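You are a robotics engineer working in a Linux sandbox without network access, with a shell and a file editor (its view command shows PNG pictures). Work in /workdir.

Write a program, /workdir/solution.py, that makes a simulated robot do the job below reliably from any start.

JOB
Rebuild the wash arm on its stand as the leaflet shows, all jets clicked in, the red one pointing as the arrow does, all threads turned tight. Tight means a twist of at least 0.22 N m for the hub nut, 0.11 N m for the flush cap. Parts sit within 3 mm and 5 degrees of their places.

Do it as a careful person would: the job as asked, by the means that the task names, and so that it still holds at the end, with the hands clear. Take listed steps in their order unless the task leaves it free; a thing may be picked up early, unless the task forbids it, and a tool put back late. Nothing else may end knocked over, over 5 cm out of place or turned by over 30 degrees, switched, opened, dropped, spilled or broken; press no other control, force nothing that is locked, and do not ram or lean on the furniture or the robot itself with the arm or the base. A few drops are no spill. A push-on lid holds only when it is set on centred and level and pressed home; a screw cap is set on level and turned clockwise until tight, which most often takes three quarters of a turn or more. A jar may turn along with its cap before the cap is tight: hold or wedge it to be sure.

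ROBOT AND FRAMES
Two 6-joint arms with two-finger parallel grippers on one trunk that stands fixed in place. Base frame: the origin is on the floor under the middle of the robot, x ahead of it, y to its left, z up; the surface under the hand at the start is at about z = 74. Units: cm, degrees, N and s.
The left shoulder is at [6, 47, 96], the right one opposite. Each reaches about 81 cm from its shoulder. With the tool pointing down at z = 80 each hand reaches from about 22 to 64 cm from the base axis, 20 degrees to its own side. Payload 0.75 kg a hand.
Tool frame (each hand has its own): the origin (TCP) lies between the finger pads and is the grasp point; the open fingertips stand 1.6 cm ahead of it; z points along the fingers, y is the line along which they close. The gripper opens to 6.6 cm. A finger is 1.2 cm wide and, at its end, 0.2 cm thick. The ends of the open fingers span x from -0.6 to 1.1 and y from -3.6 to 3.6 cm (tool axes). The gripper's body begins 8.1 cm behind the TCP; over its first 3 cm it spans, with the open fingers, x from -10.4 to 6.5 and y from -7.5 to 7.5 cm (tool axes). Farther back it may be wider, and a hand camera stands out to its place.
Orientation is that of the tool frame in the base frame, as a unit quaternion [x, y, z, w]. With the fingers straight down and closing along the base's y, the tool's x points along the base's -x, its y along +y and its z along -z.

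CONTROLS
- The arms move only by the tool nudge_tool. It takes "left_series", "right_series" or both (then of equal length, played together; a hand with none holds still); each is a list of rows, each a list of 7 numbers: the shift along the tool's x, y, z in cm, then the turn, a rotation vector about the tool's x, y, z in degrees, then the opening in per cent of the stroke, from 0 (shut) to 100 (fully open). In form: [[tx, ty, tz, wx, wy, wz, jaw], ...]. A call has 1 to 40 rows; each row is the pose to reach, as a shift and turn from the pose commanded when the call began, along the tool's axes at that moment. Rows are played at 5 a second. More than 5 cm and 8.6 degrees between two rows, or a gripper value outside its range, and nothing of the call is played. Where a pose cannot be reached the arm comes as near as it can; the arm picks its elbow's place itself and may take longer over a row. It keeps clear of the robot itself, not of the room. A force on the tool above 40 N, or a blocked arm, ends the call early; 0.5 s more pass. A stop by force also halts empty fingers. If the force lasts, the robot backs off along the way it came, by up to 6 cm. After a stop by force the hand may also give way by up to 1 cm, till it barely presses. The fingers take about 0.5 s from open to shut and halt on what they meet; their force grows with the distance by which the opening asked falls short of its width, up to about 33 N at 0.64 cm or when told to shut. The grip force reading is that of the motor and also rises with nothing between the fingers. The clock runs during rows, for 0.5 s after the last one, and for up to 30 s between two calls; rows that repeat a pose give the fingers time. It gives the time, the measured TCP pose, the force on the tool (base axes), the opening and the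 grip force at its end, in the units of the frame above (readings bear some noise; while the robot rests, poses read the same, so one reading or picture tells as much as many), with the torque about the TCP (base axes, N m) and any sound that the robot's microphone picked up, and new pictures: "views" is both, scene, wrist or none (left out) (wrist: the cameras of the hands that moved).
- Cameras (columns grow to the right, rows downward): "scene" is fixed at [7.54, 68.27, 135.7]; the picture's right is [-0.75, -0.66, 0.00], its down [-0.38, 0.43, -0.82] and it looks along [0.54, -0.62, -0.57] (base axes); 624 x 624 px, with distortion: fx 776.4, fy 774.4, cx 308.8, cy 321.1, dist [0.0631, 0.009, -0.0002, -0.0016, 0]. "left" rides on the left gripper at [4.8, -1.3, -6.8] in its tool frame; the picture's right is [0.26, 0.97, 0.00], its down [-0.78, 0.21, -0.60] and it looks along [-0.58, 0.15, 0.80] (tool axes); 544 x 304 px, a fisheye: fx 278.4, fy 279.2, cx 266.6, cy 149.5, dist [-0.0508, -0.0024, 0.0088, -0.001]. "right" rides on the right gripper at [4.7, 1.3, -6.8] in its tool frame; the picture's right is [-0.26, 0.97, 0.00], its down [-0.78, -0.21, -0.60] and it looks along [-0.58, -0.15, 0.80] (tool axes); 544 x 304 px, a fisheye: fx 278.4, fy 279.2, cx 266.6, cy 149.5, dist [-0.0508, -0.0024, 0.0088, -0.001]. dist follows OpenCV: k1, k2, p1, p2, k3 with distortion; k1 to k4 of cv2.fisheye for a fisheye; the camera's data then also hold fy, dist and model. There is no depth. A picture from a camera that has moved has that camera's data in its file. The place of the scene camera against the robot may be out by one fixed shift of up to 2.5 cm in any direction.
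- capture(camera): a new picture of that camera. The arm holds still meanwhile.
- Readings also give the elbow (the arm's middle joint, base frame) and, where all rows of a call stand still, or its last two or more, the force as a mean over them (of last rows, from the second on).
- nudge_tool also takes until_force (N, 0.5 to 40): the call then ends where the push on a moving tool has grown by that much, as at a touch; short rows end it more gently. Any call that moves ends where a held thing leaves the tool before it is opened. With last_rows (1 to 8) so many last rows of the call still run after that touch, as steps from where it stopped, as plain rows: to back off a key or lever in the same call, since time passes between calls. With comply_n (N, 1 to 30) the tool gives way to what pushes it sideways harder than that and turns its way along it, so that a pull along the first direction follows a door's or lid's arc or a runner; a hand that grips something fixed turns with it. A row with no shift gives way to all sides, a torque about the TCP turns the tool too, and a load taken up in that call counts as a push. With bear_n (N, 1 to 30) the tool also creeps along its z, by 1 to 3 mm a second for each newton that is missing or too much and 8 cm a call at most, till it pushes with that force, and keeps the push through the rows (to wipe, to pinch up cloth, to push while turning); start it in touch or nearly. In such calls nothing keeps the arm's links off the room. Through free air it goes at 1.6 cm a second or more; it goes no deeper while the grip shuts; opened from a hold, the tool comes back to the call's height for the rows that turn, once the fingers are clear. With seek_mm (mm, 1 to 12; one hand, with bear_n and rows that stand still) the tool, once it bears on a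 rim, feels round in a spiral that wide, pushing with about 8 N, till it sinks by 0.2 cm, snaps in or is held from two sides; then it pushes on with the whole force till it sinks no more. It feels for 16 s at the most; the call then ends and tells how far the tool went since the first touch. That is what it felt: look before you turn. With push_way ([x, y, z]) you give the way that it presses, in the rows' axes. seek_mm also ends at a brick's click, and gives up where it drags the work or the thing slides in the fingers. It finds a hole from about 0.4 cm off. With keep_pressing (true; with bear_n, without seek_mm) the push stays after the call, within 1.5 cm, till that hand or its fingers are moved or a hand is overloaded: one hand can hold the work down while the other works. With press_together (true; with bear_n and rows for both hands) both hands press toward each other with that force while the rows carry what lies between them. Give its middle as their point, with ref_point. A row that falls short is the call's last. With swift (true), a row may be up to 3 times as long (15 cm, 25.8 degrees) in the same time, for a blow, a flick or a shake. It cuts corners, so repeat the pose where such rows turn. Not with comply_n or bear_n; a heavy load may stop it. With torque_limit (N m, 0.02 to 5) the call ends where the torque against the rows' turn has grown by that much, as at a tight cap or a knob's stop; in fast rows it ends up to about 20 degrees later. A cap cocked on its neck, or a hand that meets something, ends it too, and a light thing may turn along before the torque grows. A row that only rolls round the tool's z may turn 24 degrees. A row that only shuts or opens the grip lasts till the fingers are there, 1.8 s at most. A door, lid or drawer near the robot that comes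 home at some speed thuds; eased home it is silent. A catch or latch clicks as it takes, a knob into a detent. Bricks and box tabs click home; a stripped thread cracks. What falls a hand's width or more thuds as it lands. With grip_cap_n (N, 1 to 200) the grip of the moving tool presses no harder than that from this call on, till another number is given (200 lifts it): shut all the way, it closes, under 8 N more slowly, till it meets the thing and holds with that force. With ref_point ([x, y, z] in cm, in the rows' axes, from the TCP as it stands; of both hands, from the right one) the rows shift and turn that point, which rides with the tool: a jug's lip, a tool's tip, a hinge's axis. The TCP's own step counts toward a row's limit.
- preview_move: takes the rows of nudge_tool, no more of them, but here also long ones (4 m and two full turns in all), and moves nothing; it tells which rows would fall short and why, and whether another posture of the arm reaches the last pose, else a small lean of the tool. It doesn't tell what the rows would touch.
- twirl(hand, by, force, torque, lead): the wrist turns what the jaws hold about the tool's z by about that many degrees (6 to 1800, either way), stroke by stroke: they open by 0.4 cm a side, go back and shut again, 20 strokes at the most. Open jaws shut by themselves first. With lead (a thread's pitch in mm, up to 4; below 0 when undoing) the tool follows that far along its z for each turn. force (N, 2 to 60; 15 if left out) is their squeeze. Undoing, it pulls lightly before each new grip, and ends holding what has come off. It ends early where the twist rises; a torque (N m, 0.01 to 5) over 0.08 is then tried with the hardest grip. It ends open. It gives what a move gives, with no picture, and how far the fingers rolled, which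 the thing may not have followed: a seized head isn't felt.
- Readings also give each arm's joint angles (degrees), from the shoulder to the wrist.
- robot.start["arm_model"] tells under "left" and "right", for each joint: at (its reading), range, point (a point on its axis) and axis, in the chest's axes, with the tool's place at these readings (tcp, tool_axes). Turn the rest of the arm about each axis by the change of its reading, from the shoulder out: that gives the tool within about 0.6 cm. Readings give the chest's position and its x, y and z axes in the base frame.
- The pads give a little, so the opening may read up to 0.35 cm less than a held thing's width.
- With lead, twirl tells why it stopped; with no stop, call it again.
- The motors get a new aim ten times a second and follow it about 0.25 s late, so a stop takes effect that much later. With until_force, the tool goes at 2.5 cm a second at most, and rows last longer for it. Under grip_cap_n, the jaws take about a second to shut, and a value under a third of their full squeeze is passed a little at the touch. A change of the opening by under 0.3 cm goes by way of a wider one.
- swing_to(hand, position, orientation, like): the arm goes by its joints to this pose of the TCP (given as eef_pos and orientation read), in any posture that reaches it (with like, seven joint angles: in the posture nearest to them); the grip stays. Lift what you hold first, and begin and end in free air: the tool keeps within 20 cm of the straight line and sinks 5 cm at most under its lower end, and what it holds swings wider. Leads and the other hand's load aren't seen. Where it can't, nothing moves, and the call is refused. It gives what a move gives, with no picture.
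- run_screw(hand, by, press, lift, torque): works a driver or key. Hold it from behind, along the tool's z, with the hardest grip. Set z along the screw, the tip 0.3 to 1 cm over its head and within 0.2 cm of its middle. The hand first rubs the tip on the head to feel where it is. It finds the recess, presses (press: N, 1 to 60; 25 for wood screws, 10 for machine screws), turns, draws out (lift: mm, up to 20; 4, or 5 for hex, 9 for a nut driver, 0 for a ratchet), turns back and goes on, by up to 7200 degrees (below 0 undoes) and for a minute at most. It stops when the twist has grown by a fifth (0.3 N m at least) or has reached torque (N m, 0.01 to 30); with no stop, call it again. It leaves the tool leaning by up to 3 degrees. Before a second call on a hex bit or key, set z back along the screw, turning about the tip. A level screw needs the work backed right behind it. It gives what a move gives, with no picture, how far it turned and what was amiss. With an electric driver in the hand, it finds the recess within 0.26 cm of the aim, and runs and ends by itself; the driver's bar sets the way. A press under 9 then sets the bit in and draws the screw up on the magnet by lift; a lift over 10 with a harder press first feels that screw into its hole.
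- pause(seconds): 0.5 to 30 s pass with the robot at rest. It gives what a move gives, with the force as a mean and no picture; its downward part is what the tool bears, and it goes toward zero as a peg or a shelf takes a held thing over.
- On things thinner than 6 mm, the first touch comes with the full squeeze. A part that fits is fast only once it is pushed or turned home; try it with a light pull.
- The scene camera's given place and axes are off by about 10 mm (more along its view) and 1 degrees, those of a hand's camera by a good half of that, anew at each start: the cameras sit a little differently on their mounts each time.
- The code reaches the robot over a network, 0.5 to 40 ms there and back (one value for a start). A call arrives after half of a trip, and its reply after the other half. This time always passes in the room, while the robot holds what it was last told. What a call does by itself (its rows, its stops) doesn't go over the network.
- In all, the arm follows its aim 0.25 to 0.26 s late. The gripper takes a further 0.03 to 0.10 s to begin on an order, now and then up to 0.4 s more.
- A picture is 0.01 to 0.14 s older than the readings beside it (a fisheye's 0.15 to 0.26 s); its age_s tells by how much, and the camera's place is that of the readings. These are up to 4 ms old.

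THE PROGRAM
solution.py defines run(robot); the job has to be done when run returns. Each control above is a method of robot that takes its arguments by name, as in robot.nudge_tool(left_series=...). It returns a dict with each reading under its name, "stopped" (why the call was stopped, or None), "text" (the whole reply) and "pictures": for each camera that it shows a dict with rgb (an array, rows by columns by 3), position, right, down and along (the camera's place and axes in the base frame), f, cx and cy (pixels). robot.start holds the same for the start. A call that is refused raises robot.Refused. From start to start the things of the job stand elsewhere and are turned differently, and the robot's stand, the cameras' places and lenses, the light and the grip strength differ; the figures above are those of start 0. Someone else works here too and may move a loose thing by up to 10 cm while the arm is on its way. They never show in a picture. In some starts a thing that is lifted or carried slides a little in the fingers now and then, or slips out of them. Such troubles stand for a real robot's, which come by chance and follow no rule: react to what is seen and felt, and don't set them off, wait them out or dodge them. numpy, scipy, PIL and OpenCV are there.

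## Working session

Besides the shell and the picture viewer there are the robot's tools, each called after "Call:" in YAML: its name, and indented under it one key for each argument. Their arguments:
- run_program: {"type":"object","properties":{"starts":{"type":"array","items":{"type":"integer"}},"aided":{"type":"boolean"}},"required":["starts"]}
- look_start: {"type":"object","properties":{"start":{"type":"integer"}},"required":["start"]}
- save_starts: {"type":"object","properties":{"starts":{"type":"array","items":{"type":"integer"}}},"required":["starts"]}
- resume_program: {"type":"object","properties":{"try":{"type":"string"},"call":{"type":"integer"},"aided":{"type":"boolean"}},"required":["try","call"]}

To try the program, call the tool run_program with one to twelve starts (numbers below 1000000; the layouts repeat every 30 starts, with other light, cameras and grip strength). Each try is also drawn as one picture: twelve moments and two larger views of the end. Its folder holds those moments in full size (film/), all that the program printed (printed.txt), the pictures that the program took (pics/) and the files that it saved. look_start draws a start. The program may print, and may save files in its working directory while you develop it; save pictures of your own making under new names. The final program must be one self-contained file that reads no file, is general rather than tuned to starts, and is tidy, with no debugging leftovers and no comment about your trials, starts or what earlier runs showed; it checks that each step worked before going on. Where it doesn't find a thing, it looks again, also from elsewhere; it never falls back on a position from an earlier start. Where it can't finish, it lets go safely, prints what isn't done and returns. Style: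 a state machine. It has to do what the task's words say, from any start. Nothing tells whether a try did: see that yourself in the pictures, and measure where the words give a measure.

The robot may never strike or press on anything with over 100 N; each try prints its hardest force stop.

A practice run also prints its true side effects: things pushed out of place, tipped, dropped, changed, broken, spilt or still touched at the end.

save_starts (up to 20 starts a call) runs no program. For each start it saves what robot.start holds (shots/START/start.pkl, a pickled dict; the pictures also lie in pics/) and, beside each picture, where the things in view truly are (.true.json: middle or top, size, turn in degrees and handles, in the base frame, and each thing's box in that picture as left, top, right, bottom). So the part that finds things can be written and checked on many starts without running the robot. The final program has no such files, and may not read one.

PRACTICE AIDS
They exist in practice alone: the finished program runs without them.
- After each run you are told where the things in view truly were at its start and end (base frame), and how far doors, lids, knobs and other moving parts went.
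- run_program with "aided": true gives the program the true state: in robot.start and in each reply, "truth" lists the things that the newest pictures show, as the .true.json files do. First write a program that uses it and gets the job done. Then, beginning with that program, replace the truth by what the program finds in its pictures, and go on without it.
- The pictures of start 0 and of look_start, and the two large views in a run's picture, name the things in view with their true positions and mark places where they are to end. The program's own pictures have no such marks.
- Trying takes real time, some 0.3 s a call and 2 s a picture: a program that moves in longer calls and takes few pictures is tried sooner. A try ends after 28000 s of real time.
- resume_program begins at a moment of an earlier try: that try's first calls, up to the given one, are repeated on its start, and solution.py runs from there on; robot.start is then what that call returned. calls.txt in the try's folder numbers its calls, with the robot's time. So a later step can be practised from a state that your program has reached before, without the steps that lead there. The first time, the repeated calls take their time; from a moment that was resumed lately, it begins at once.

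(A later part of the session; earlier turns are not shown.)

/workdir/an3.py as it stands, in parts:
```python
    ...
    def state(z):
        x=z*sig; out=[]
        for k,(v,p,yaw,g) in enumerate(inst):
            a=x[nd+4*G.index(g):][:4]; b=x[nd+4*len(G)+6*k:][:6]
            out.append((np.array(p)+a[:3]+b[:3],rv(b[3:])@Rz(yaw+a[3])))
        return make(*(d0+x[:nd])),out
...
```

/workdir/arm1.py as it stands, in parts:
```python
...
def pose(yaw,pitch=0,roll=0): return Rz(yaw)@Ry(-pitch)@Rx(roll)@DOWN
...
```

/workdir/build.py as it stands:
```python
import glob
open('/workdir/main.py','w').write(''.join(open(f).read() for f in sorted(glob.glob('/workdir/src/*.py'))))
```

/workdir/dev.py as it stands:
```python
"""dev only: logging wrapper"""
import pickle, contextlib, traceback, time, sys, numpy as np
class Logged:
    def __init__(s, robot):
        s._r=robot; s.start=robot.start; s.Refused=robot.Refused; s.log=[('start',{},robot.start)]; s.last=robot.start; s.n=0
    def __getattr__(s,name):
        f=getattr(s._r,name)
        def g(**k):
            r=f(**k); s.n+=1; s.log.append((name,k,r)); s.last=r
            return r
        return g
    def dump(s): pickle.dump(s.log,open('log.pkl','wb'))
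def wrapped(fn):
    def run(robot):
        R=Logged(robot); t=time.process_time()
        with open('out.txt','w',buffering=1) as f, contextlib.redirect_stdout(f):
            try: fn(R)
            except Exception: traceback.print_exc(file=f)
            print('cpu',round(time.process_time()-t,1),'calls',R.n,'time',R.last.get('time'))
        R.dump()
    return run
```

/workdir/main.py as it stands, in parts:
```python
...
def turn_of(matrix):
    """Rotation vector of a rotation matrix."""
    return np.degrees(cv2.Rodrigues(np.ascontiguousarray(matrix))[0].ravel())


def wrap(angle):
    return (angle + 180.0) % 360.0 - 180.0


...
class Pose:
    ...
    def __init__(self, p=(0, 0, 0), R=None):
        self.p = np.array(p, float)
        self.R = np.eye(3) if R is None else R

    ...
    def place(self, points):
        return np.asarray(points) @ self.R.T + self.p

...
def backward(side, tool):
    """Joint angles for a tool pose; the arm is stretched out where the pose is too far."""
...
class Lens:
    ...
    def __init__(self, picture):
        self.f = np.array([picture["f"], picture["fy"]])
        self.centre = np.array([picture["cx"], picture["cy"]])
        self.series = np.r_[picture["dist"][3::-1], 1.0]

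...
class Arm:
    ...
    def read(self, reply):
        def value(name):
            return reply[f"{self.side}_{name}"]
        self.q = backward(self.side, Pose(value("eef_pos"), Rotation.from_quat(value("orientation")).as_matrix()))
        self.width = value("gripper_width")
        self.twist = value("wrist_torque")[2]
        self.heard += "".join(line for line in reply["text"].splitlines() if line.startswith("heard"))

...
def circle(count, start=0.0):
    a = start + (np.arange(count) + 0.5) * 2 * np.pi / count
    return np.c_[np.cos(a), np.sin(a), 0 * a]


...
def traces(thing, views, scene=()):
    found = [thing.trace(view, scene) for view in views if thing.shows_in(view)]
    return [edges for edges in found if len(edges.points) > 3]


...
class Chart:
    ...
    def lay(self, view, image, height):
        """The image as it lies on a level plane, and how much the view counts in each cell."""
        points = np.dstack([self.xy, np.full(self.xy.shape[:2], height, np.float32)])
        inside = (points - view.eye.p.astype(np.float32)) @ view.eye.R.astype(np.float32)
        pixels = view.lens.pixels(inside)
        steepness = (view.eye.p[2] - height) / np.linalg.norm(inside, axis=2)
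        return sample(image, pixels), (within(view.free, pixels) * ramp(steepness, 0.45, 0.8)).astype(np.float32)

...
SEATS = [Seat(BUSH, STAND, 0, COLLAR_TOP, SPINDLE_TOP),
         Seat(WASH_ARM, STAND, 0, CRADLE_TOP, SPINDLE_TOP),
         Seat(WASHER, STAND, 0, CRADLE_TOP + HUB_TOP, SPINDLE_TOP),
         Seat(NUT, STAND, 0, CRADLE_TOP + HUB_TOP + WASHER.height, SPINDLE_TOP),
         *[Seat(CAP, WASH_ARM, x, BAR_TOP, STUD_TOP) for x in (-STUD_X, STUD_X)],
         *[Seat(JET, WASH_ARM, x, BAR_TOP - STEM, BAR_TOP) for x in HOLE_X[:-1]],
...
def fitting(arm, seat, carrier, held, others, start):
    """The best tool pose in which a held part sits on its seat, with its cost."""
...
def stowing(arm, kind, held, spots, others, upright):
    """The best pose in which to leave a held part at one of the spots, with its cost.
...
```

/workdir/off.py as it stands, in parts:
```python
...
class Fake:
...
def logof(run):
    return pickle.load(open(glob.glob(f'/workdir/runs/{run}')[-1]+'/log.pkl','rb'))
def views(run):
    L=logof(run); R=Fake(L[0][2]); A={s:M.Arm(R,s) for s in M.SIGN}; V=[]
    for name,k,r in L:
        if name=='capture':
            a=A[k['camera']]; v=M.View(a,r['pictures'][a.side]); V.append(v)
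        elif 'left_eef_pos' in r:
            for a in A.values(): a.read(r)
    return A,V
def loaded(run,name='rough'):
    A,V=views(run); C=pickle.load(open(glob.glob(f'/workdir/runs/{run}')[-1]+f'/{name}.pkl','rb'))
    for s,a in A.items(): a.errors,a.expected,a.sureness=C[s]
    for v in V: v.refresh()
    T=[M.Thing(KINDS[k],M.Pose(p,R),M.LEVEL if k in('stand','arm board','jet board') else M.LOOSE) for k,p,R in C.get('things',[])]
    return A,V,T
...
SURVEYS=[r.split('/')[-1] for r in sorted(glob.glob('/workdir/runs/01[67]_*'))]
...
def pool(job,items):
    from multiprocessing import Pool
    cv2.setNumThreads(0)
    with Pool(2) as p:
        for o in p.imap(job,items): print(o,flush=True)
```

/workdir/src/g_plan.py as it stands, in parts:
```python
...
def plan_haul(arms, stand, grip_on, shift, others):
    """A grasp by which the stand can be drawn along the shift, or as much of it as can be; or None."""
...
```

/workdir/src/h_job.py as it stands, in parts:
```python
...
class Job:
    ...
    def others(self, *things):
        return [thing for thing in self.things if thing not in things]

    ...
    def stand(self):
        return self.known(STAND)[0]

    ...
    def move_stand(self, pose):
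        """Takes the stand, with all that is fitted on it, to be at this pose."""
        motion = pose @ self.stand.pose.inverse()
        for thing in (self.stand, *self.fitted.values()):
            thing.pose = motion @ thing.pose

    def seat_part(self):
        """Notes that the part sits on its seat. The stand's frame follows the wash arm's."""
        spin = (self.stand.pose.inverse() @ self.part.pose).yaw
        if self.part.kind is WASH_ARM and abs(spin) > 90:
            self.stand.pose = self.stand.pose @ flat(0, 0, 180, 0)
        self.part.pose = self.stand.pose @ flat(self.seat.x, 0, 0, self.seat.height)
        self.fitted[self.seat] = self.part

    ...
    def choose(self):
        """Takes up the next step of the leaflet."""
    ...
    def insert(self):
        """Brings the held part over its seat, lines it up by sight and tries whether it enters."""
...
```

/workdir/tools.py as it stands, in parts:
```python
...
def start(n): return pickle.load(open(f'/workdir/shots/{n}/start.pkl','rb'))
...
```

```bash
cd /workdir && cat > devjob.py <<'EOF'
"""dev only: traced job with snapshots"""
import sys, os, io, pickle, time, numpy as np, cv2
sys.path.insert(0,'/workdir')
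import main as M
from dev import wrapped
np.set_printoptions(precision=2,suppress=True,linewidth=200)
KINDS={k.name:k for k in (*M.PARTS,M.WASH_ARM,M.STAND,*M.BOARDS)}
class P(pickle.Pickler):
    def persistent_id(s,o):
        if isinstance(o,M.Kind): return o.name
        if o is s.robot: return 'robot'
class U(pickle.Unpickler):
    def persistent_load(s,i): return s.robot if i=='robot' else KINDS[i]
def drawn(v,T,s=2,gam=.8,scene=None):
    im=cv2.resize((255*(v.rgb/255.)**gam).astype(np.uint8),None,fx=s,fy=s,interpolation=cv2.INTER_CUBIC)
    for t in T:
        for e in M.traces(t,[v],scene or T):
            for a,w in zip(e.pixels,e.weights): cv2.circle(im,tuple(np.round(((a+.5)*s-.5)*8).astype(int)),7,(255,0,255) if w==1 else (0,255,255),-1,cv2.LINE_AA,3)
    return im
LAST={}
def spy(name):
    f=getattr(M,name)
    def g(*a,**k):
        LAST[name]=r=f(*a,**k); return r
    setattr(M,name,g)
spy('refit'); spy('merit')
def armspy(name):
    f=getattr(M.Arm,name)
    def g(s,*a,**k):
        n=s.robot.n; r=f(s,*a,**k)
        if name=='land': print('    land n%d miss'%(s.robot.n-n),a[0].p-s.tool.p)
        if name=='sink': print('    sink miss',a[1].p-s.tool.p)
        if name=='press': print('    press',a[0],s.tool.p,s.snapped)
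        if name=='grip': print('    grip %.2f -> %.2f'%(a[0],s.width),s.tool.p,'snap'*s.snapped)
        if name=='play' and (r or k): print('    play',k,r,'q6 %.0f Tz %.2f w %.2f'%(s.q[5],s.twist,s.width),s.tool.p)
        elif name=='play' and len(a[0])==1: print('    step q6 %.1f Tz %.2f w %.2f'%(s.q[5],s.twist,s.width))
        return r
    setattr(M.Arm,name,g)
for n in ('land','sink','press','grip','play'): armspy(n)
class DevJob(M.Job):
    PICS=True
    def pic(s,v,name,T):
        if not s.PICS: return
        os.makedirs('dbg',exist_ok=True); cv2.imwrite('dbg/%04d_%s.jpg'%(s.robot.n,name),drawn(v,T,scene=s.things)[...,::-1],[1,88])
    def step(s,state):
        os.makedirs('snap',exist_ok=True); f=f'snap/{s.robot.n}.pkl'
        if not os.path.exists(f):
            p=P(open(f,'wb')); p.robot=s.robot; p.dump((s,state.__name__))
        t=time.process_time(); name=state.__name__
        print('[%d t=%s] %s %s %.1f'%(s.robot.n,s.robot.now,name,s.seat.kind.name,s.seat.x),s.arm.side[0])
        if name in STOP or (STOP_AT and s.seat is M.SEATS[STOP_AT]): return None
        r=super().step(state)
        if name in('survey','search','look_again'):
            for x in s.things if name!='look_again' else [s.stand]+[s.part]*(s.part is not None): print('   ',x.kind.name,x.middle,'tilt %.0f yaw %.0f'%(x.pose.tilt,x.pose.yaw),'%.2f'%getattr(x,'score',0))
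        if r and r.__name__ in('pick','drag'):
            g=s.grasp
            if r.__name__=='pick': print('    plan',g.arm.side,s.part.kind.name,s.part.middle,'tilt %.0f lean %.0f cost %.1f open %.1f'%(s.part.pose.tilt,g.lean,g.cost,g.opening),'q',M.backward(g.arm.side,g.tool).round(),s.purpose.__name__,s.upright if s.purpose.__name__!='insert' else '','cpu %.1f'%(time.process_time()-t))
            else: print('    shift',s.shift)
        return r
    def inspect(s,*a,**k):
        V=super().inspect(*a,**k)
        for v in V: s.robot.n+=0
        print('    inspect',len(V)); return V
    def see_stand(s,views,slack):
        b=s.place(M.DECK); y=s.stand.pose.yaw
        try: super().see_stand(views,slack)
        finally:
            print('    #%d stand %.2f d'%(s.robot.n,LAST['refit']),s.place(M.DECK)-b,'z %.2f dyaw %.1f tilt %.1f'%(s.place(M.DECK)[2]-M.DECK,M.wrap(s.stand.pose.yaw-y),s.stand.pose.tilt)); s.pic(views[0],'stand',[s.stand,*s.fitted.values()]+[s.part]*(s.held is not None))
    def see_part(s,view):
        b=s.part.middle
        try: super().see_part(view)
        finally:
            print('    #%d part %.2f/%.2f d'%(s.robot.n,LAST['refit'],LAST['merit']),s.part.middle-b,'tilt %.1f'%s.part.pose.tilt); s.pic(view,'part',[s.part])
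    def see_held(s,view):
        b=s.held
        try: super().see_held(view)
        finally:
            print('    #%d held %.2f'%(s.robot.n,LAST['refit']),s.held.p,'d',s.held.p-b.p,M.turn_of(s.held.R@b.R.T).round(1)); s.pic(view,'held',[s.part])
    def offsets(s,part,seat,views):
        r=super().offsets(part,seat,views); print('    offsets',seat.kind.name,seat.x,np.array(r)); return r
STOP=(); STOP_AT=0
def load(path,robot):
    u=U(open(path,'rb')); u.robot=robot; return u.load()
@wrapped
def run(robot):
    if robot.start.get('time')==0:
        job=DevJob(robot); state=job.survey
    else:
        path=open('/workdir/resume.txt').read().strip(); robot.n=int(os.path.basename(path)[:-4]); job,name=load(path,robot); state=getattr(job,name)
    while state: state=job.step(state)
EOF
python3 - <<'EOF'
s=open('/workdir/dev.py').read()
s=s.replace("s.last=robot.start; s.n=0","s.last=robot.start; s.n=0; s.now=0")
s=s.replace("s.last=r\n","s.last=r; s.now=r.get('time',s.now)\n            for l in r.get('text','').splitlines():\n                if l.startswith('heard'): print('    ',l)\n")
open('/workdir/dev.py','w').write(s)
EOF
cat > solution.py <<'EOF'
import sys; sys.path.insert(0,'/workdir')
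from devjob import run
EOF
python3 build.py && cat > t9.py <<'EOF'
# offline: plan the first steps from stored surveys
from off import *
import time
def job(r):
    A,V,T=loaded(r,'fine'); n=lay(r); J=M.Job.__new__(M.Job); J.__init__(Fake(logof(r)[0][2])); J.arms=list(A.values()); J.things=T; out=['== %d'%n]
    for k in range(60):
        t=time.time()
        try:
            st=J.choose()
            if st==J.review or st==J.search: break
            if st==J.drag:
                J.moves[M.STAND]+=1; J.part=J.fitted.get(M.SEATS[1],J.stand); g,sh=M.plan_haul(J.arms,J.stand,J.part,J.shift,J.others(J.part))
                out.append('drag %s %s'%(sh[:2],g and (g.arm.side[0],int(g.lean),int(g.cost))))
                if g is None: break
                J.move_stand(J.stand.pose+sh); continue
            st=st()
            if st==J.plan_clearing: st=st()
            g=J.grasp; s='%s:%s%d c%d'%(J.part.kind.name.split()[0][:2]+J.part.kind.name.split()[1][0],g.arm.side[0],g.lean,g.cost)
            if J.purpose==J.insert:
                tool=M.fitting(g.arm,J.seat,J.stand.pose,g.held,J.others(J.part),g.tool)[1]; J.part.pose=tool@g.held; J.seat_part()
            else:
                J.part.pose=M.stowing(g.arm,J.part.kind,g.held,J.spots,J.others(J.part),J.upright)[1]; s+='>'+('up' if J.upright else 'side')
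            out.append(s+(' %.0fs'%(time.time()-t))*(time.time()-t>3))
        except M.Trouble as e: out.append(str(e)); break
    return ' | '.join(out)
pool(job,SURVEYS)
EOF
export OMP_NUM_THREADS=1 OPENBLAS_NUM_THREADS=1; time timeout 550 python3 t9.py
```

```text
== 1 | spj:l0 c1>up | drag [-20.  -8.] ('l', -20, 6) | beb:l0 c2 | waa:l0 c2 | thw:l0 c4 8s | hun:l35 c27>up | hun:r0 c1 | flc:r0 c1 | flc:r-90 c4>side 4s | flc:r60 c13>side 4s | flc:l90 c1>side 4s | flc:l90 c1>side | flc:l90 c1>side | flc:l90 c1>side | there is no way to fit the flush cap from where it is
== 7 | drag [-17.   4.] ('r', 0, 1) | beb:l0 c2 | waa:l25 c25 | thw:l0 c7 8s | hun:l0 c1 | flc:r0 c2 | flc:r35 c14>up | flc:l0 c1 | spj:r0 c1 | spj:r0 c0 | spj:r0 c0 | spj:r10 c5 5s | spj:r-75 c12>side 4s | spj:l-50 c13>up 3s | spj:l0 c0 | drj:r-25 c12>up | drj:l0 c2
== 8 | drag [-8.  4.] ('r', 0, 1) | beb:l0 c7 | waa:l-25 c15 | thw:l5 c7 4s | hun:l0 c1 | flc:r0 c1 | flc:r0 c3>up | flc:l0 c1 | spj:r0 c0 | spj:r0 c0 | spj:r0 c0 | spj:r5 c13 | spj:r-90 c4>side | spj:r-50 c15>up | spj:l0 c0 | drj:r0 c1
== 9 | drag [-10.   8.] ('r', 0, 1) | beb:l10 c8>up | beb:r0 c2 6s | waa:l0 c2 | thw:l30 c23>up | thw:r0 c4 13s | hun:l0 c1 | flc:r0 c1 | flc:r0 c1 | spj:r0 c0 | spj:r0 c0 | spj:r10 c5 5s | spj:r0 c0 | spj:r-90 c6>side 4s | spj:r-50 c13>up | spj:r0 c0 | drj:r10 c17
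== 12 | drag [-9. -7.] ('r', 5, 3) | beb:l5 c3 | waa:l-35 c19 | thw:l10 c16 5s | hun:l0 c1>up 3s | hun:r0 c1 | flc:r10 c7>up 4s | flc:r0 c1 | flc:r105 c8>side | flc:r90 c1>side | flc:r90 c1>side 3s | flc:r-90 c1>side | flc:r90 c1>side | flc:r90 c1>side 3s | there is no way to fit the flush cap from where it is
== 13 | spj:l10 c3>up | spj:r0 c0>up 3s | spj:r0 c0>up 3s | drag [-25.  -5.] ('l', -20, 9) | beb:l5 c26 | waa:l-35 c28 | thw:l0 c10 4s | hun:l0 c1 | flc:r15 c5>up 7s | flc:l0 c2 | flc:r0 c3 | spj:l0 c4 3s | spj:r0 c0 | spj:r0 c0 | spj:r0 c1 | spj:r15 c7 | drj:r120 c15>side | drj:r-90 c5>side | drj:r-50 c19>up | drj:r0 c1
== 16 | flc:r0 c1>up | drj:l0 c4>up 6s | drag [-29.   4.] ('r', -30, 9) | beb:l-40 c19>up | beb:r0 c2 | waa:l0 c3 | thw:l0 c19 5s | hun:l10 c5>up | hun:l0 c1 | flc:r5 c2>up 4s | flc:l0 c1 | flc:r0 c1 | spj:r0 c0 | spj:r0 c0 | spj:r0 c0 | spj:r10 c15 | spj:r-90 c7>side | spj:r-90 c1>side | spj:r-90 c1>side | spj:r-90 c1>side | spj:r90 c1>side | spj:r90 c1>side | there is no way to fit the spray jet from where it is
== 17 | drag [-21.  -1.] ('r', -15, 5) | beb:r30 c16>up | beb:r0 c2 | waa:l0 c2 | thw:l0 c6 8s | hun:l30 c14>up | hun:r0 c1 | flc:r5 c2>up 4s | flc:l0 c1 | flc:r25 c11>up | flc:r0 c1 | spj:r5 c5 | spj:r0 c2 | spj:r0 c11 5s | spj:r5 c12 | spj:r-42 c17>up 3s | spj:r0 c0 | drj:r0 c4
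== 19 | drag [-25.   7.] ('r', -20, 8) | beb:l0 c2 | waa:l0 c8 | thw:l0 c5 6s | the hub nut can't be gripped where it is
== 22 | spj:r0 c0>up | drag [-23.   7.] ('r', -15, 6) | beb:l25 c11>up | beb:r0 c2 | waa:l25 c12 | thw:l0 c6 8s | hun:l25 c13>up 8s | hun:l0 c1 | flc:r0 c1 | flc:r30 c18>up | flc:l0 c1 | spj:r0 c1 | spj:r0 c0 | spj:r0 c0 | spj:l0 c0 6s | spj:r0 c0 | drj:r-90 c8>side 5s | drj:l-90 c6>side 7s | drj:l-90 c6>side 4s | drj:l-90 c6>side 5s | drj:l-90 c6>side 5s | drj:l-90 c6>side 5s | there is no way to fit the drive jet from where it is
== 23 | spj:r0 c0>up 4s | drag [-5. -9.] ('r', 0, 1) | beb:l0 c2>up 3s | beb:r0 c2 | waa:l15 c9 | thw:l10 c13 5s | hun:l0 c1>up 5s | hun:r0 c1 | flc:r0 c2 | flc:r10 c4>up 3s | flc:r0 c1 | spj:r0 c0 | spj:r0 c0 | spj:r0 c0 | spj:r0 c0 | spj:r90 c9>side | spj:r90 c1>side | spj:r90 c1>side 3s | spj:r90 c1>side 3s | spj:r90 c1>side 3s | spj:r90 c1>side 3s | there is no way to fit the spray jet from where it is
== 28 | spj:r0 c0>up | flc:l0 c1>up | drag [-24.   5.] ('r', -30, 10) | beb:l0 c2 3s | waa:l0 c6 | thw:l0 c16 5s | hun:l0 c1 | flc:l0 c1 | flc:r0 c1 | spj:r5 c1 6s | spj:r0 c0 | spj:r0 c0 | spj:r0 c0 | spj:r-50 c21>up | spj:r0 c0 | the drive jet can't be gripped where it is
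real	4m29.140s
user	8m22.421s
sys	0m0.408s
```

Call:
run_program:
  starts: [30,32,36]

```text
start 30: the program ran to its end; ended at 280 s after 149 calls; force stops 0; side effects: none; picture: runs/018_start30/film.png
truly, at the start (base frame, cm): service stand middle [51.3, -6.2, 78.7], turned -89.0 degrees; bearing bush middle [63.8, 39.0, 76.0], turned -30.0 degrees; wash arm middle [57.5, 24.0, 77.1], turned 0.0 degrees; thrust washer middle [43.8, 36.6, 75.2], turned 54.0 degrees; hub nut middle [52.6, 39.4, 75.5], turned -23.0 degrees; flush cap middle [62.2, -23.3, 75.9], turned 132.0 degrees; flush cap middle [39.1, -8.2, 75.1], turned -34.0 degrees; spray jet middle [51.4, -22.3, 76.2], turned -136.0 degrees; spray jet middle [58.7, 0.8, 75.4], turned 151.0 degrees; spray jet middle [52.6, -30.8, 76.2], turned -141.0 degrees; spray jet middle [60.0, -35.8, 76.2], turned 38.0 degrees; spray jet middle [41.1, 2.9, 75.4], turned 17.0 degrees; drive jet middle [37.3, -1.5, 75.4], turned -27.0 degrees; jet board middle [52.0, -31.0, 74.9], turned -90.0 degrees
truly, at the end (base frame, cm): service stand middle [51.3, -6.2, 78.7], turned -89.0 degrees; bearing bush middle [63.8, 39.0, 76.0], turned -30.0 degrees; wash arm middle [57.5, 24.0, 77.1], turned 0.0 degrees; hub nut middle [52.6, 39.4, 75.5], turned -23.0 degrees; flush cap middle [62.2, -23.3, 75.9], turned 132.0 degrees; flush cap middle [40.0, -8.8, 75.1], turned -34.0 degrees; spray jet middle [51.4, -22.3, 76.2], turned -136.0 degrees; spray jet middle [58.7, 0.8, 75.4], turned 151.0 degrees; spray jet middle [52.6, -30.8, 76.2], turned -141.0 degrees; spray jet middle [60.0, -35.8, 76.2], turned 38.0 degrees; drive jet middle [32.9, -27.4, 75.4], turned 0.0 degrees; jet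 board middle [52.0, -31.0, 74.9], turned -90.0 degrees; arm board middle [57.6, 29.0, 74.7], turned -90.0 degrees

start 32: the program ran to its end; ended at 1365 s after 705 calls; force stops 0; side effects: none; picture: runs/018_start32/film.png
truly, at the start (base frame, cm): service stand middle [50.9, -4.8, 78.7], turned 41.0 degrees; bearing bush middle [35.3, 0.1, 75.5], turned -165.0 degrees; wash arm middle [58.4, 19.6, 76.9], turned -19.0 degrees; thrust washer middle [42.2, 22.1, 75.2], turned 8.0 degrees; hub nut middle [39.8, 33.9, 75.0], turned -60.0 degrees; flush cap middle [65.1, -45.2, 75.1], turned 3.0 degrees; flush cap middle [62.4, -18.8, 75.1], turned 53.0 degrees; spray jet middle [38.1, -33.3, 75.4], turned 60.0 degrees; spray jet middle [48.4, -55.2, 75.4], turned 1.0 degrees; spray jet middle [48.4, -28.3, 75.4], turned -165.0 degrees; spray jet middle [62.5, -23.4, 75.4], turned -29.0 degrees; spray jet middle [41.9, -19.4, 75.4], turned -112.0 degrees; drive jet middle [42.5, -26.7, 75.4], turned 68.0 degrees; jet board middle [52.0, -41.0, 74.9], turned -90.0 degrees; arm board middle [57.0, 19.0, 74.7], turned -90.0 degrees
truly, at the end (base frame, cm): service stand middle [34.8, -2.7, 78.7], turned 51.0 degrees; bearing bush middle [34.8, -2.7, 78.9], turned -140.0 degrees; wash arm middle [58.4, 19.6, 76.9], turned -19.0 degrees; thrust washer middle [42.2, 22.1, 75.2], turned 8.0 degrees; hub nut middle [39.8, 33.9, 75.0], turned -60.0 degrees; flush cap middle [65.1, -45.2, 75.1], turned 3.0 degrees; flush cap middle [62.4, -18.8, 75.1], turned 53.0 degrees; spray jet middle [38.1, -33.3, 75.4], turned 60.0 degrees; spray jet middle [48.4, -55.2, 75.4], turned 1.0 degrees; spray jet middle [48.4, -28.3, 75.4], turned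 -165.0 degrees; spray jet middle [62.5, -23.4, 75.4], turned -29.0 degrees; spray jet middle [41.9, -19.4, 75.4], turned -112.0 degrees; drive jet middle [42.5, -26.7, 75.4], turned 68.0 degrees; jet board middle [52.0, -41.0, 74.9], turned -90.0 degrees; folded teal t-shirt middle [47.4, 77.6, 76.9], turned -89.0 degrees; folded teal t-shirt middle [49.1, 78.1, 74.9], turned -91.0 degrees

start 36: the program ran to its end; ended at 377 s after 202 calls; force stops 0; side effects: none; picture: runs/018_start36/film.png
truly, at the start (base frame, cm): service stand middle [41.7, 1.8, 78.7], turned -68.0 degrees; bearing bush middle [59.8, 1.2, 75.5], turned 66.0 degrees; wash arm middle [57.3, 30.5, 77.1], turned 4.0 degrees; thrust washer middle [54.5, 16.4, 74.4], turned -32.0 degrees; hub nut middle [60.3, 15.1, 75.0], turned 169.0 degrees; flush cap middle [58.6, -16.9, 75.1], turned 116.0 degrees; flush cap middle [59.2, -24.6, 75.9], turned 24.0 degrees; spray jet middle [59.6, -9.6, 75.4], turned -51.0 degrees; spray jet middle [35.4, -25.0, 75.4], turned 13.0 degrees; spray jet middle [41.3, -17.8, 75.4], turned -81.0 degrees; spray jet middle [57.8, -43.2, 75.4], turned 117.0 degrees; spray jet middle [64.8, 5.3, 75.4], turned 16.0 degrees; drive jet middle [36.3, -14.9, 75.4], turned -128.0 degrees; jet board middle [52.0, -31.0, 74.9], turned -90.0 degrees; arm board middle [56.7, 33.6, 74.7], turned -92.0 degrees
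truly, at the end (base frame, cm): service stand middle [31.5, -2.5, 78.7], turned -72.0 degrees; bearing bush middle [25.3, -13.2, 75.5], turned 69.0 degrees; wash arm middle [57.3, 30.5, 77.1], turned 4.0 degrees; thrust washer middle [54.5, 16.4, 74.4], turned -32.0 degrees; hub nut middle [60.3, 15.1, 75.0], turned 169.0 degrees; flush cap middle [58.6, -16.9, 75.1], turned 116.0 degrees; flush cap middle [59.2, -24.6, 75.9], turned 24.0 degrees; spray jet middle [59.6, -9.6, 75.4], turned -51.0 degrees; spray jet middle [35.4, -25.0, 75.4], turned 13.0 degrees; spray jet middle [41.3, -17.8, 75.4], turned -81.0 degrees; spray jet middle [57.8, -43.2, 75.4], turned 117.0 degrees; spray jet middle [64.8, 5.3, 75.4], turned 16.0 degrees; jet board middle [52.0, -31.0, 74.9], turned -90.0 degrees; arm board middle [56.7, 33.6, 74.7], turned -92.0 degrees
```

```bash
cd /workdir; cut -c1-170 runs/018_start30/out.txt | head -70; echo ======; cut -c1-170 runs/018_start36/out.txt | sed -n 17,110p
```

```text
[0 t=0] survey bearing bush 0.0 l
    stand [50.95 -5.86 78.6 ] tilt 0 yaw -88 0.60
    arm board [57.02 29.43 74.57] tilt 0 yaw -0 0.53
    jet board [ 51.71 -30.74  74.81] tilt 0 yaw 0 0.58
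    wash arm [56.99 24.41 76.96] tilt 1 yaw -0 0.70
    hub nut [51.95 39.74 75.37] tilt 18 yaw 9 0.83
    thrust washer [43.2  36.98 75.  ] tilt 0 yaw 8 0.82
    flush cap [ 61.97 -22.99  75.66] tilt 0 yaw 29 0.85
    flush cap [38.71 -7.96 74.94] tilt 0 yaw -5 0.83
    spray jet [58.3   1.18 75.34] tilt 0 yaw -13 0.72
    spray jet [40.65  3.21 75.36] tilt 0 yaw 23 0.68
    spray jet [ 51.12 -22.03  76.02] tilt 0 yaw 2 0.68
    spray jet [ 52.36 -30.56  76.01] tilt 0 yaw -6 0.67
    spray jet [ 59.83 -35.56  76.01] tilt 0 yaw 6 0.65
    drive jet [37.05 -0.8  75.33] tilt 0 yaw -25 0.78
    bearing bush [63.18 39.52 75.91] tilt 21 yaw 7 0.76
[76 t=118.3] choose bearing bush 0.0 r
[76 t=118.3] plan_clearing bearing bush 0.0 r
    plan right drive jet [37.05 -0.8  75.33] tilt 0 lean 0 cost 2.0 open 3.2 q [56. 56. 56.  0. 68. -9.] put_down True cpu 7.9
[76 t=118.3] pick bearing bush 0.0 r
    #79 part 0.61/0.72 d [-0.02 -0.03  0.01] tilt 0.1
    land n1 miss [0.03 0.04 0.09]
    #83 part 0.53/0.68 d [-0.01 -0.02  0.03] tilt 0.4
    sink miss [0.33 0.26 0.29]
    grip 0.00 -> 1.43 [36.9  -0.73 76.32] 
    #88 held 0.56 [0.13 0.01 2.28] d [ 0.11  0.01 -0.01] [-0.4  0.1  0.5]
[88 t=164.3] put_down bearing bush 0.0 r
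    #91 held 0.61 [0.16 0.02 2.25] d [ 0.02  0.01 -0.03] [-0.2  0.1  0.5]
    land n2 miss [-0.06 -0.01 -0.05]
    sink miss [ 0.   -0.   -0.23]
    grip 2.54 -> 2.54 [ 32.52 -26.81  76.25] 
[97 t=179.9] choose bearing bush 0.0 r
[97 t=179.9] plan_clearing bearing bush 0.0 r
    plan left spray jet [40.65  3.21 75.36] tilt 0 lean 0 cost 0.5 open 3.2 q [-52.  56.  55.   0.  69.  16.] put_down True cpu 2.3
[97 t=179.9] pick bearing bush 0.0 r
    #101 part 0.60/0.66 d [-0.03  0.09  0.02] tilt 0.0
    land n2 miss [0.06 0.01 0.1 ]
    #106 part 0.54/0.63 d [ 0.   -0.01  0.07] tilt 0.4
    sink miss [ 0.05 -0.19  0.1 ]
    grip 0.00 -> 1.46 [40.69  3.16 76.61] 
    #111 held 0.57 [ 0.23 -0.01  2.46] d [ 0.11 -0.01 -0.07] [0.3 0.1 0. ]
[111 t=206.3] put_down bearing bush 0.0 l
    #114 held 0.62 [ 0.24 -0.03  2.45] d [ 0.02 -0.02 -0.01] [-0.1  0.3  0.1]
    land n1 miss [0.01 0.07 0.03]
    sink miss [-0.05  0.1  -0.38]
    grip 2.54 -> 2.55 [35.58 13.14 76.63] 
[119 t=219.3] choose bearing bush 0.0 l
[119 t=219.3] plan_clearing bearing bush 0.0 l
    plan left flush cap [38.71 -7.96 74.94] tilt 0 lean 20 cost 8.2 open 4.3 q [-61.  60.  53.   7.  48. 160.] put_down True cpu 5.1
[119 t=219.3] pick bearing bush 0.0 l
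    #122 part 0.70/0.79 d [0.02 0.05 0.03] tilt 0.2
    land n3 miss [-0.01  0.01 -0.14]
    #128 part 0.66/0.78 d [-0.   -0.    0.01] tilt 0.1
    sink miss [ 0.06 -0.23  0.31]
    grip 0.00 -> 2.56 [38.22 -7.22 75.61] 
    #133 held 0.61 [0.33 0.02 1.74] d [ 0.09  0.02 -0.11] [-0.5 -0.3 -0.1]
[133 t=246.7] put_down bearing bush 0.0 l
bearing bush, put_down: there is no place for the flush cap
[133 t=246.7] recover bearing bush 0.0 l
[135 t=252.2] put_down bearing bush 0.0 l
bearing bush, put_down: there is no place for the flush cap
[135 t=252.2] recover bearing bush 0.0 l
[137 t=254.9] put_down bearing bush 0.0 l
bearing bush, put_down: there is no place for the flush cap
[137 t=254.9] recover bearing bush 0.0 l
[139 t=257.6] put_down bearing bush 0.0 l
bearing bush, put_down: there is no place for the flush cap
[139 t=257.6] recover bearing bush 0.0 l
[141 t=260.2] put_down bearing bush 0.0 l
bearing bush, put_down: there is no place for the flush cap
======
[76 t=117.2] choose bearing bush 0.0 r
[76 t=117.2] plan_clearing bearing bush 0.0 r
    plan right drive jet [ 36.51 -15.25  75.33] tilt 0 lean 20 cost 6.9 open 3.2 q [ 56.  37.  98. -27.  50. -68.] put_down True cpu 6.4
[76 t=117.2] pick bearing bush 0.0 r
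    #79 part 0.72/0.76 d [-0.02 -0.03  0.07] tilt 0.3
    land n2 miss [-0.03  0.06  0.01]
    #84 part 0.73/0.76 d [-0.   -0.03  0.08] tilt 0.4
    sink miss [0.32 0.26 0.21]
    grip 0.00 -> 1.46 [ 35.58 -15.07  76.45] 
    #89 held 0.64 [-0.05  0.02  2.55] d [-0.06  0.02  0.09] [0.2 0.6 0.7]
[89 t=166.7] put_down bearing bush 0.0 r
    #92 held 0.35 [-0.05  0.01  2.52] d [-0.01 -0.01 -0.03] [-0.8 -1.3  3.4]
    land n2 miss [ 0.07 -0.03  0.03]
    sink miss [ 0.   -0.16 -0.44]
    grip 2.54 -> 2.56 [28.78 12.87 76.26] 
[98 t=182.5] choose bearing bush 0.0 r
    shift [-11.  -4.   0.]
[98 t=182.5] drag bearing bush 0.0 r
    #104 stand 0.68 d [-0.06  0.06  0.07] z 74.12 dyaw -0.1 tilt 0.7
    land n2 miss [0.06 0.03 0.07]
    #109 stand 0.64 d [ 0.05  0.01 -0.04] z 74.07 dyaw -0.0 tilt 0.2
    sink miss [-0.01 -0.11  0.21]
    grip 0.00 -> 3.97 [41.22  2.12 77.11] 
    play {} stopped in row 3 (left hand): the arm was blocked; the commanded pose is now the measured one q6 154 Tz 0.02 w 4.00 [39.3   1.74 77.04]
bearing bush, drag: the left arm was stopped: stopped in row 3 (left hand): the arm was blocked; the commanded pose is now the measured one
[116 t=225.8] recover bearing bush 0.0 l
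    grip 4.98 -> 5.00 [39.43  1.59 77.31] 
[119 t=230.4] choose bearing bush 0.0 l
    shift [-9. -4.  0.]
[119 t=230.4] drag bearing bush 0.0 l
    #122 stand 0.69 d [-0.22 -0.07  0.07] z 74.07 dyaw 0.3 tilt 0.2
    land n4 miss [ 0.05 -0.1   0.22]
    #129 stand 0.61 d [0.02 0.02 0.01] z 74.08 dyaw -0.0 tilt 0.3
    sink miss [-0.11  0.01 -0.16]
    grip 0.00 -> 3.97 [39.46  1.54 77.39] 
    grip 5.62 -> 5.64 [30.81 -2.27 77.47] 
[143 t=266.6] choose bearing bush 0.0 l
[143 t=266.6] look_again bearing bush 0.0 l
    inspect 3
    stand [31.3  -2.52 78.59] tilt 0 yaw 108 0.59
    stand [31.3  -2.52 78.59] tilt 0 yaw 108 0.59
[152 t=281.3] choose bearing bush 0.0 l
[152 t=281.3] plan_fitting bearing bush 0.0 l
[152 t=281.3] plan_clearing bearing bush 0.0 l
    plan left bearing bush [59.67  1.24 75.43] tilt 0 lean -40 cost 20.1 open 3.3 q [-42.  64.  48.   9.  28. -14.] put_down True cpu 0.4
[152 t=281.3] pick bearing bush 0.0 l
    #155 part 0.39/0.39 d [0. 0. 0.] tilt 0.0
bearing bush, pick: the bearing bush isn't where it was
[155 t=287.0] recover bearing bush 0.0 l
    grip 4.28 -> 4.32 [59.38  1.44 83.76] 
[158 t=291.7] choose bearing bush 0.0 l
[158 t=291.7] look_again bearing bush 0.0 l
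    inspect 2
    stand [31.3  -2.52 78.59] tilt 0 yaw 108 0.59
    bearing bush [59.64  1.34 75.47] tilt 0 yaw -12 0.77
[164 t=302.6] choose bearing bush 0.0 l
[164 t=302.6] plan_fitting bearing bush 0.0 l
[164 t=302.6] plan_clearing bearing bush 0.0 l
    plan left bearing bush [59.64  1.34 75.47] tilt 0 lean 40 cost 19.2 open 3.3 q [-42.  63.  51.  15.  27. 159.] put_down True cpu 0.5
[164 t=302.6] pick bearing bush 0.0 l
    #167 part 0.45/0.45 d [-0.01 -0.02 -0.02] tilt 0.2
    land n3 miss [-0.02  0.05  0.01]
    #173 part 0.41/0.41 d [-0.    0.08  0.05] tilt 0.5
    land n4 miss [ 0.04 -0.1   0.13]
    #179 part 0.53/0.53 d [0.01 0.03 0.12] tilt 0.9
    sink miss [-0.23 -0.14 -0.25]
    grip 0.00 -> 1.50 [59.09  2.03 77.21] 
    #184 held 0.46 [-1.23  0.02  2.83] d [0.17 0.02 0.01] [-1.1  1.  -0.8]
[184 t=335.8] put_down bearing bush 0.0 l
    play {} out of reach q6 112 Tz 0.24 w 1.50 [ 24.61 -12.98  83.2 ]
bearing bush, put_down: the left arm was stopped: out of reach
[185 t=339.6] recover bearing bush 0.0 l
[187 t=343.4] put_down bearing bush 0.0 l
    play {} out of reach q6 112 Tz 0.21 w 1.50 [ 24.57 -12.82  82.93]
bearing bush, put_down: the left arm was stopped: out of reach
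[188 t=345.0] recover bearing bush 0.0 l
[190 t=348.9] put_down bearing bush 0.0 l
    play {} out of reach q6 112 Tz 0.23 w 1.50 [ 23.93 -13.06  83.05]
bearing bush, put_down: the left arm was stopped: out of reach
[191 t=350.4] recover bearing bush 0.0 l
[193 t=354.3] put_down bearing bush 0.0 l
    play {} out of reach q6 113 Tz 0.20 w 1.49 [ 24.24 -12.95  82.98]
bearing bush, put_down: the left arm was stopped: out of reach
[194 t=355.9] recover bearing bush 0.0 l
[196 t=359.7] put_down bearing bush 0.0 l
    play {} out of reach q6 112 Tz 0.23 w 1.45 [ 24.54 -12.82  83.08]
bearing bush, put_down: the left arm was stopped: out of reach
[197 t=361.3] recover bearing bush 0.0 l
[199 t=365.1] put_down bearing bush 0.0 l
    play {} out of reach q6 112 Tz 0.22 w 1.45 [ 24.52 -12.74  83.11]
bearing bush, put_down: the left arm was stopped: out of reach
[200 t=366.7] give_up bearing bush 0.0 l
Not done: bearing bush, wash arm, thrust washer, hub nut, flush cap, flush cap, spray jet, spray jet, spray jet, spray jet, spray jet, drive jet
[200 t=366.7] finish bearing bush 0.0 l
```

```bash
cd /workdir && cut -c1-170 runs/018_start32/out.txt | sed -n 17,110p
```

```text
[76 t=116.9] choose bearing bush 0.0 r
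[76 t=116.9] plan_clearing bearing bush 0.0 r
    plan left bearing bush [34.65 -0.07 75.43] tilt 0 lean 0 cost 2.0 open 3.3 q [ -58.   53.   61.   -0.   65. -135.] put_down True cpu 5.7
[76 t=116.9] pick bearing bush 0.0 r
    #80 part 0.45/0.45 d [0.04 0.02 0.  ] tilt 0.6
    land n4 miss [-0.01 -0.03 -0.11]
    #87 part 0.04/0.04 d [0. 0. 0.] tilt 0.6
bearing bush, pick: the bearing bush isn't where it was
[87 t=166.8] recover bearing bush 0.0 l
    grip 4.30 -> 4.31 [34.83  0.34 78.91] 
[90 t=171.6] choose bearing bush 0.0 l
[90 t=171.6] look_again bearing bush 0.0 l
    inspect 2
    inspect 3
    stand [50.19 -5.1  78.64] tilt 0 yaw -140 0.64
    bearing bush [35.13  7.68 75.45] tilt 0 yaw 26 0.66
[105 t=203.6] choose bearing bush 0.0 l
[105 t=203.6] look_again bearing bush 0.0 l
    inspect 2
    stand [50.19 -5.1  78.64] tilt 0 yaw -140 0.64
    bearing bush [35.11  7.71 75.42] tilt 0 yaw -11 0.66
[111 t=217.2] choose bearing bush 0.0 l
[111 t=217.2] plan_clearing bearing bush 0.0 l
    plan left bearing bush [35.11  7.71 75.42] tilt 0 lean 0 cost 2.0 open 3.3 q [ -53.   42.   85.   -0.   54. -162.] put_down True cpu 5.1
[111 t=217.2] pick bearing bush 0.0 l
    #114 part 0.48/0.48 d [ 0.04 -0.03  0.03] tilt 0.6
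    land n2 miss [-0.05  0.04  0.04]
    #119 part 0.64/0.64 d [ 0.02 -0.03  0.04] tilt 1.1
    sink miss [ 0.11 -0.25  0.14]
    grip 0.00 -> 1.46 [34.98  8.22 76.78] 
    #124 held 0.57 [0.67 0.02 2.78] d [0.03 0.02 0.06] [-0.6  0.8  0. ]
[124 t=242.1] put_down bearing bush 0.0 l
    #128 held 0.56 [0.67 0.02 2.76] d [ 0.    0.   -0.02] [-0.1 -0.1 -0. ]
    land n1 miss [-0.1  -0.02  0.09]
    sink miss [-0.02 -0.21 -0.28]
    grip 2.56 -> 2.61 [24.5   5.01 76.83] 
[133 t=263.4] choose bearing bush 0.0 l
    shift [-17.   2.   0.]
[133 t=263.4] drag bearing bush 0.0 l
    #138 stand 0.63 d [0.01 0.01 0.01] z 74.08 dyaw 0.0 tilt 0.2
    land n2 miss [-0.02  0.01  0.12]
    #143 stand 0.51 d [-0.01  0.02  0.02] z 74.10 dyaw 0.1 tilt 0.1
    sink miss [ 0.06 -0.15 -0.16]
    grip 0.00 -> 3.97 [50.32 -4.87 77.59] 
    grip 5.62 -> 5.63 [33.8  -3.12 77.46] 
[162 t=313.0] choose bearing bush 0.0 r
[162 t=313.0] look_again bearing bush 0.0 r
    inspect 3
    stand [34.13 -2.86 78.61] tilt 0 yaw -130 0.64
    stand [34.13 -2.86 78.61] tilt 0 yaw -130 0.64
[171 t=327.8] choose bearing bush 0.0 r
[171 t=327.8] plan_fitting bearing bush 0.0 r
    plan right bearing bush [25.    4.5  75.45] tilt 0 lean 0 cost 2.0 open 3.3 q [70. 54. 60.  0. 66. 10.] insert  cpu 5.7
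[171 t=327.8] pick bearing bush 0.0 r
    #174 part 0.52/0.52 d [-0.02  0.25  0.03] tilt 0.8
    land n4 miss [-0.   -0.01 -0.08]
    #181 part 0.49/0.49 d [-0.05 -0.02 -0.03] tilt 1.1
    sink miss [0.02 0.05 0.04]
    grip 0.00 -> 1.44 [25.06  4.91 76.7 ] 
    #186 held 0.47 [0.19 0.01 2.88] d [-0.03  0.01  0.18] [-0.   0.8 -0. ]
[186 t=355.8] insert bearing bush 0.0 r
    #189 held 0.54 [0.2  0.02 2.89] d [0.   0.01 0.02] [-0.1  0.3 -0. ]
    #189 stand 0.59 d [ 0.05  0.02 -0.09] z 73.96 dyaw 0.2 tilt 0.5
    land n3 miss [ 0.02  0.02 -0.07]
    #195 held 0.51 [0.2  0.01 2.84] d [ 0.01 -0.01 -0.05] [ 0.2 -0.4 -0. ]
    #195 stand 0.59 d [0.02 0.06 0.02] z 73.98 dyaw -0.3 tilt 0.2
    land n4 miss [-0.09 -0.09 -0.01]
    #201 held 0.50 [0.21 0.02 2.83] d [ 0.01  0.   -0.01] [-0.   0.2  0. ]
    #201 stand 0.60 d [-0.04 -0.   -0.01] z 73.98 dyaw -0.0 tilt 0.2
    land n2 miss [ 0.02  0.04 -0.05]
    #205 held 0.48 [0.2  0.02 2.84] d [-0.01  0.01  0.01] [-0.1 -0.1 -0. ]
    #205 stand 0.57 d [ 0.01 -0.   -0.02] z 73.96 dyaw 0.1 tilt 0.4
    sink miss [ 0.08  0.01 -0.01]
[206 t=382.0] lower bearing bush 0.0 r
    sink miss [ 0.12 -0.02 -0.49]
    grip 2.56 -> 2.54 [34.19 -2.69 80.13] 
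[209 t=389.3] check bearing bush 0.0 r
    #212 stand 0.55 d [-0.06 -0.06  0.03] z 73.99 dyaw 0.1 tilt 1.2
    offsets bearing bush 0 [0.05 0.32 1.79 0.12 0.5 ]
bearing bush, check: the bearing bush doesn't sit
[212 t=392.5] recover bearing bush 0.0 r
    grip 3.54 -> 3.55 [34.16 -2.82 85.13] 
[215 t=397.0] choose bearing bush 0.0 r
[215 t=397.0] look_again bearing bush 0.0 r
    inspect 2
    inspect 3
    stand [34.11 -2.84 78.55] tilt 1 yaw -130 0.64
    bearing bush [34.11 -2.84 78.53] tilt 1 yaw -130 0.66
[230 t=423.4] search bearing bush 0.0 r
    stand [34.09 -2.9  78.62] tilt 0 yaw 50 0.66
    arm board [56.44 18.74 74.57] tilt 0 yaw -0 0.66
    jet board [ 51.03 -41.37  74.85] tilt 0 yaw -0 0.67
    wash arm [57.87 19.34 76.77] tilt 2 yaw -20 0.71
    hub nut [39.31 33.69 74.95] tilt 0 yaw 1 0.88
```

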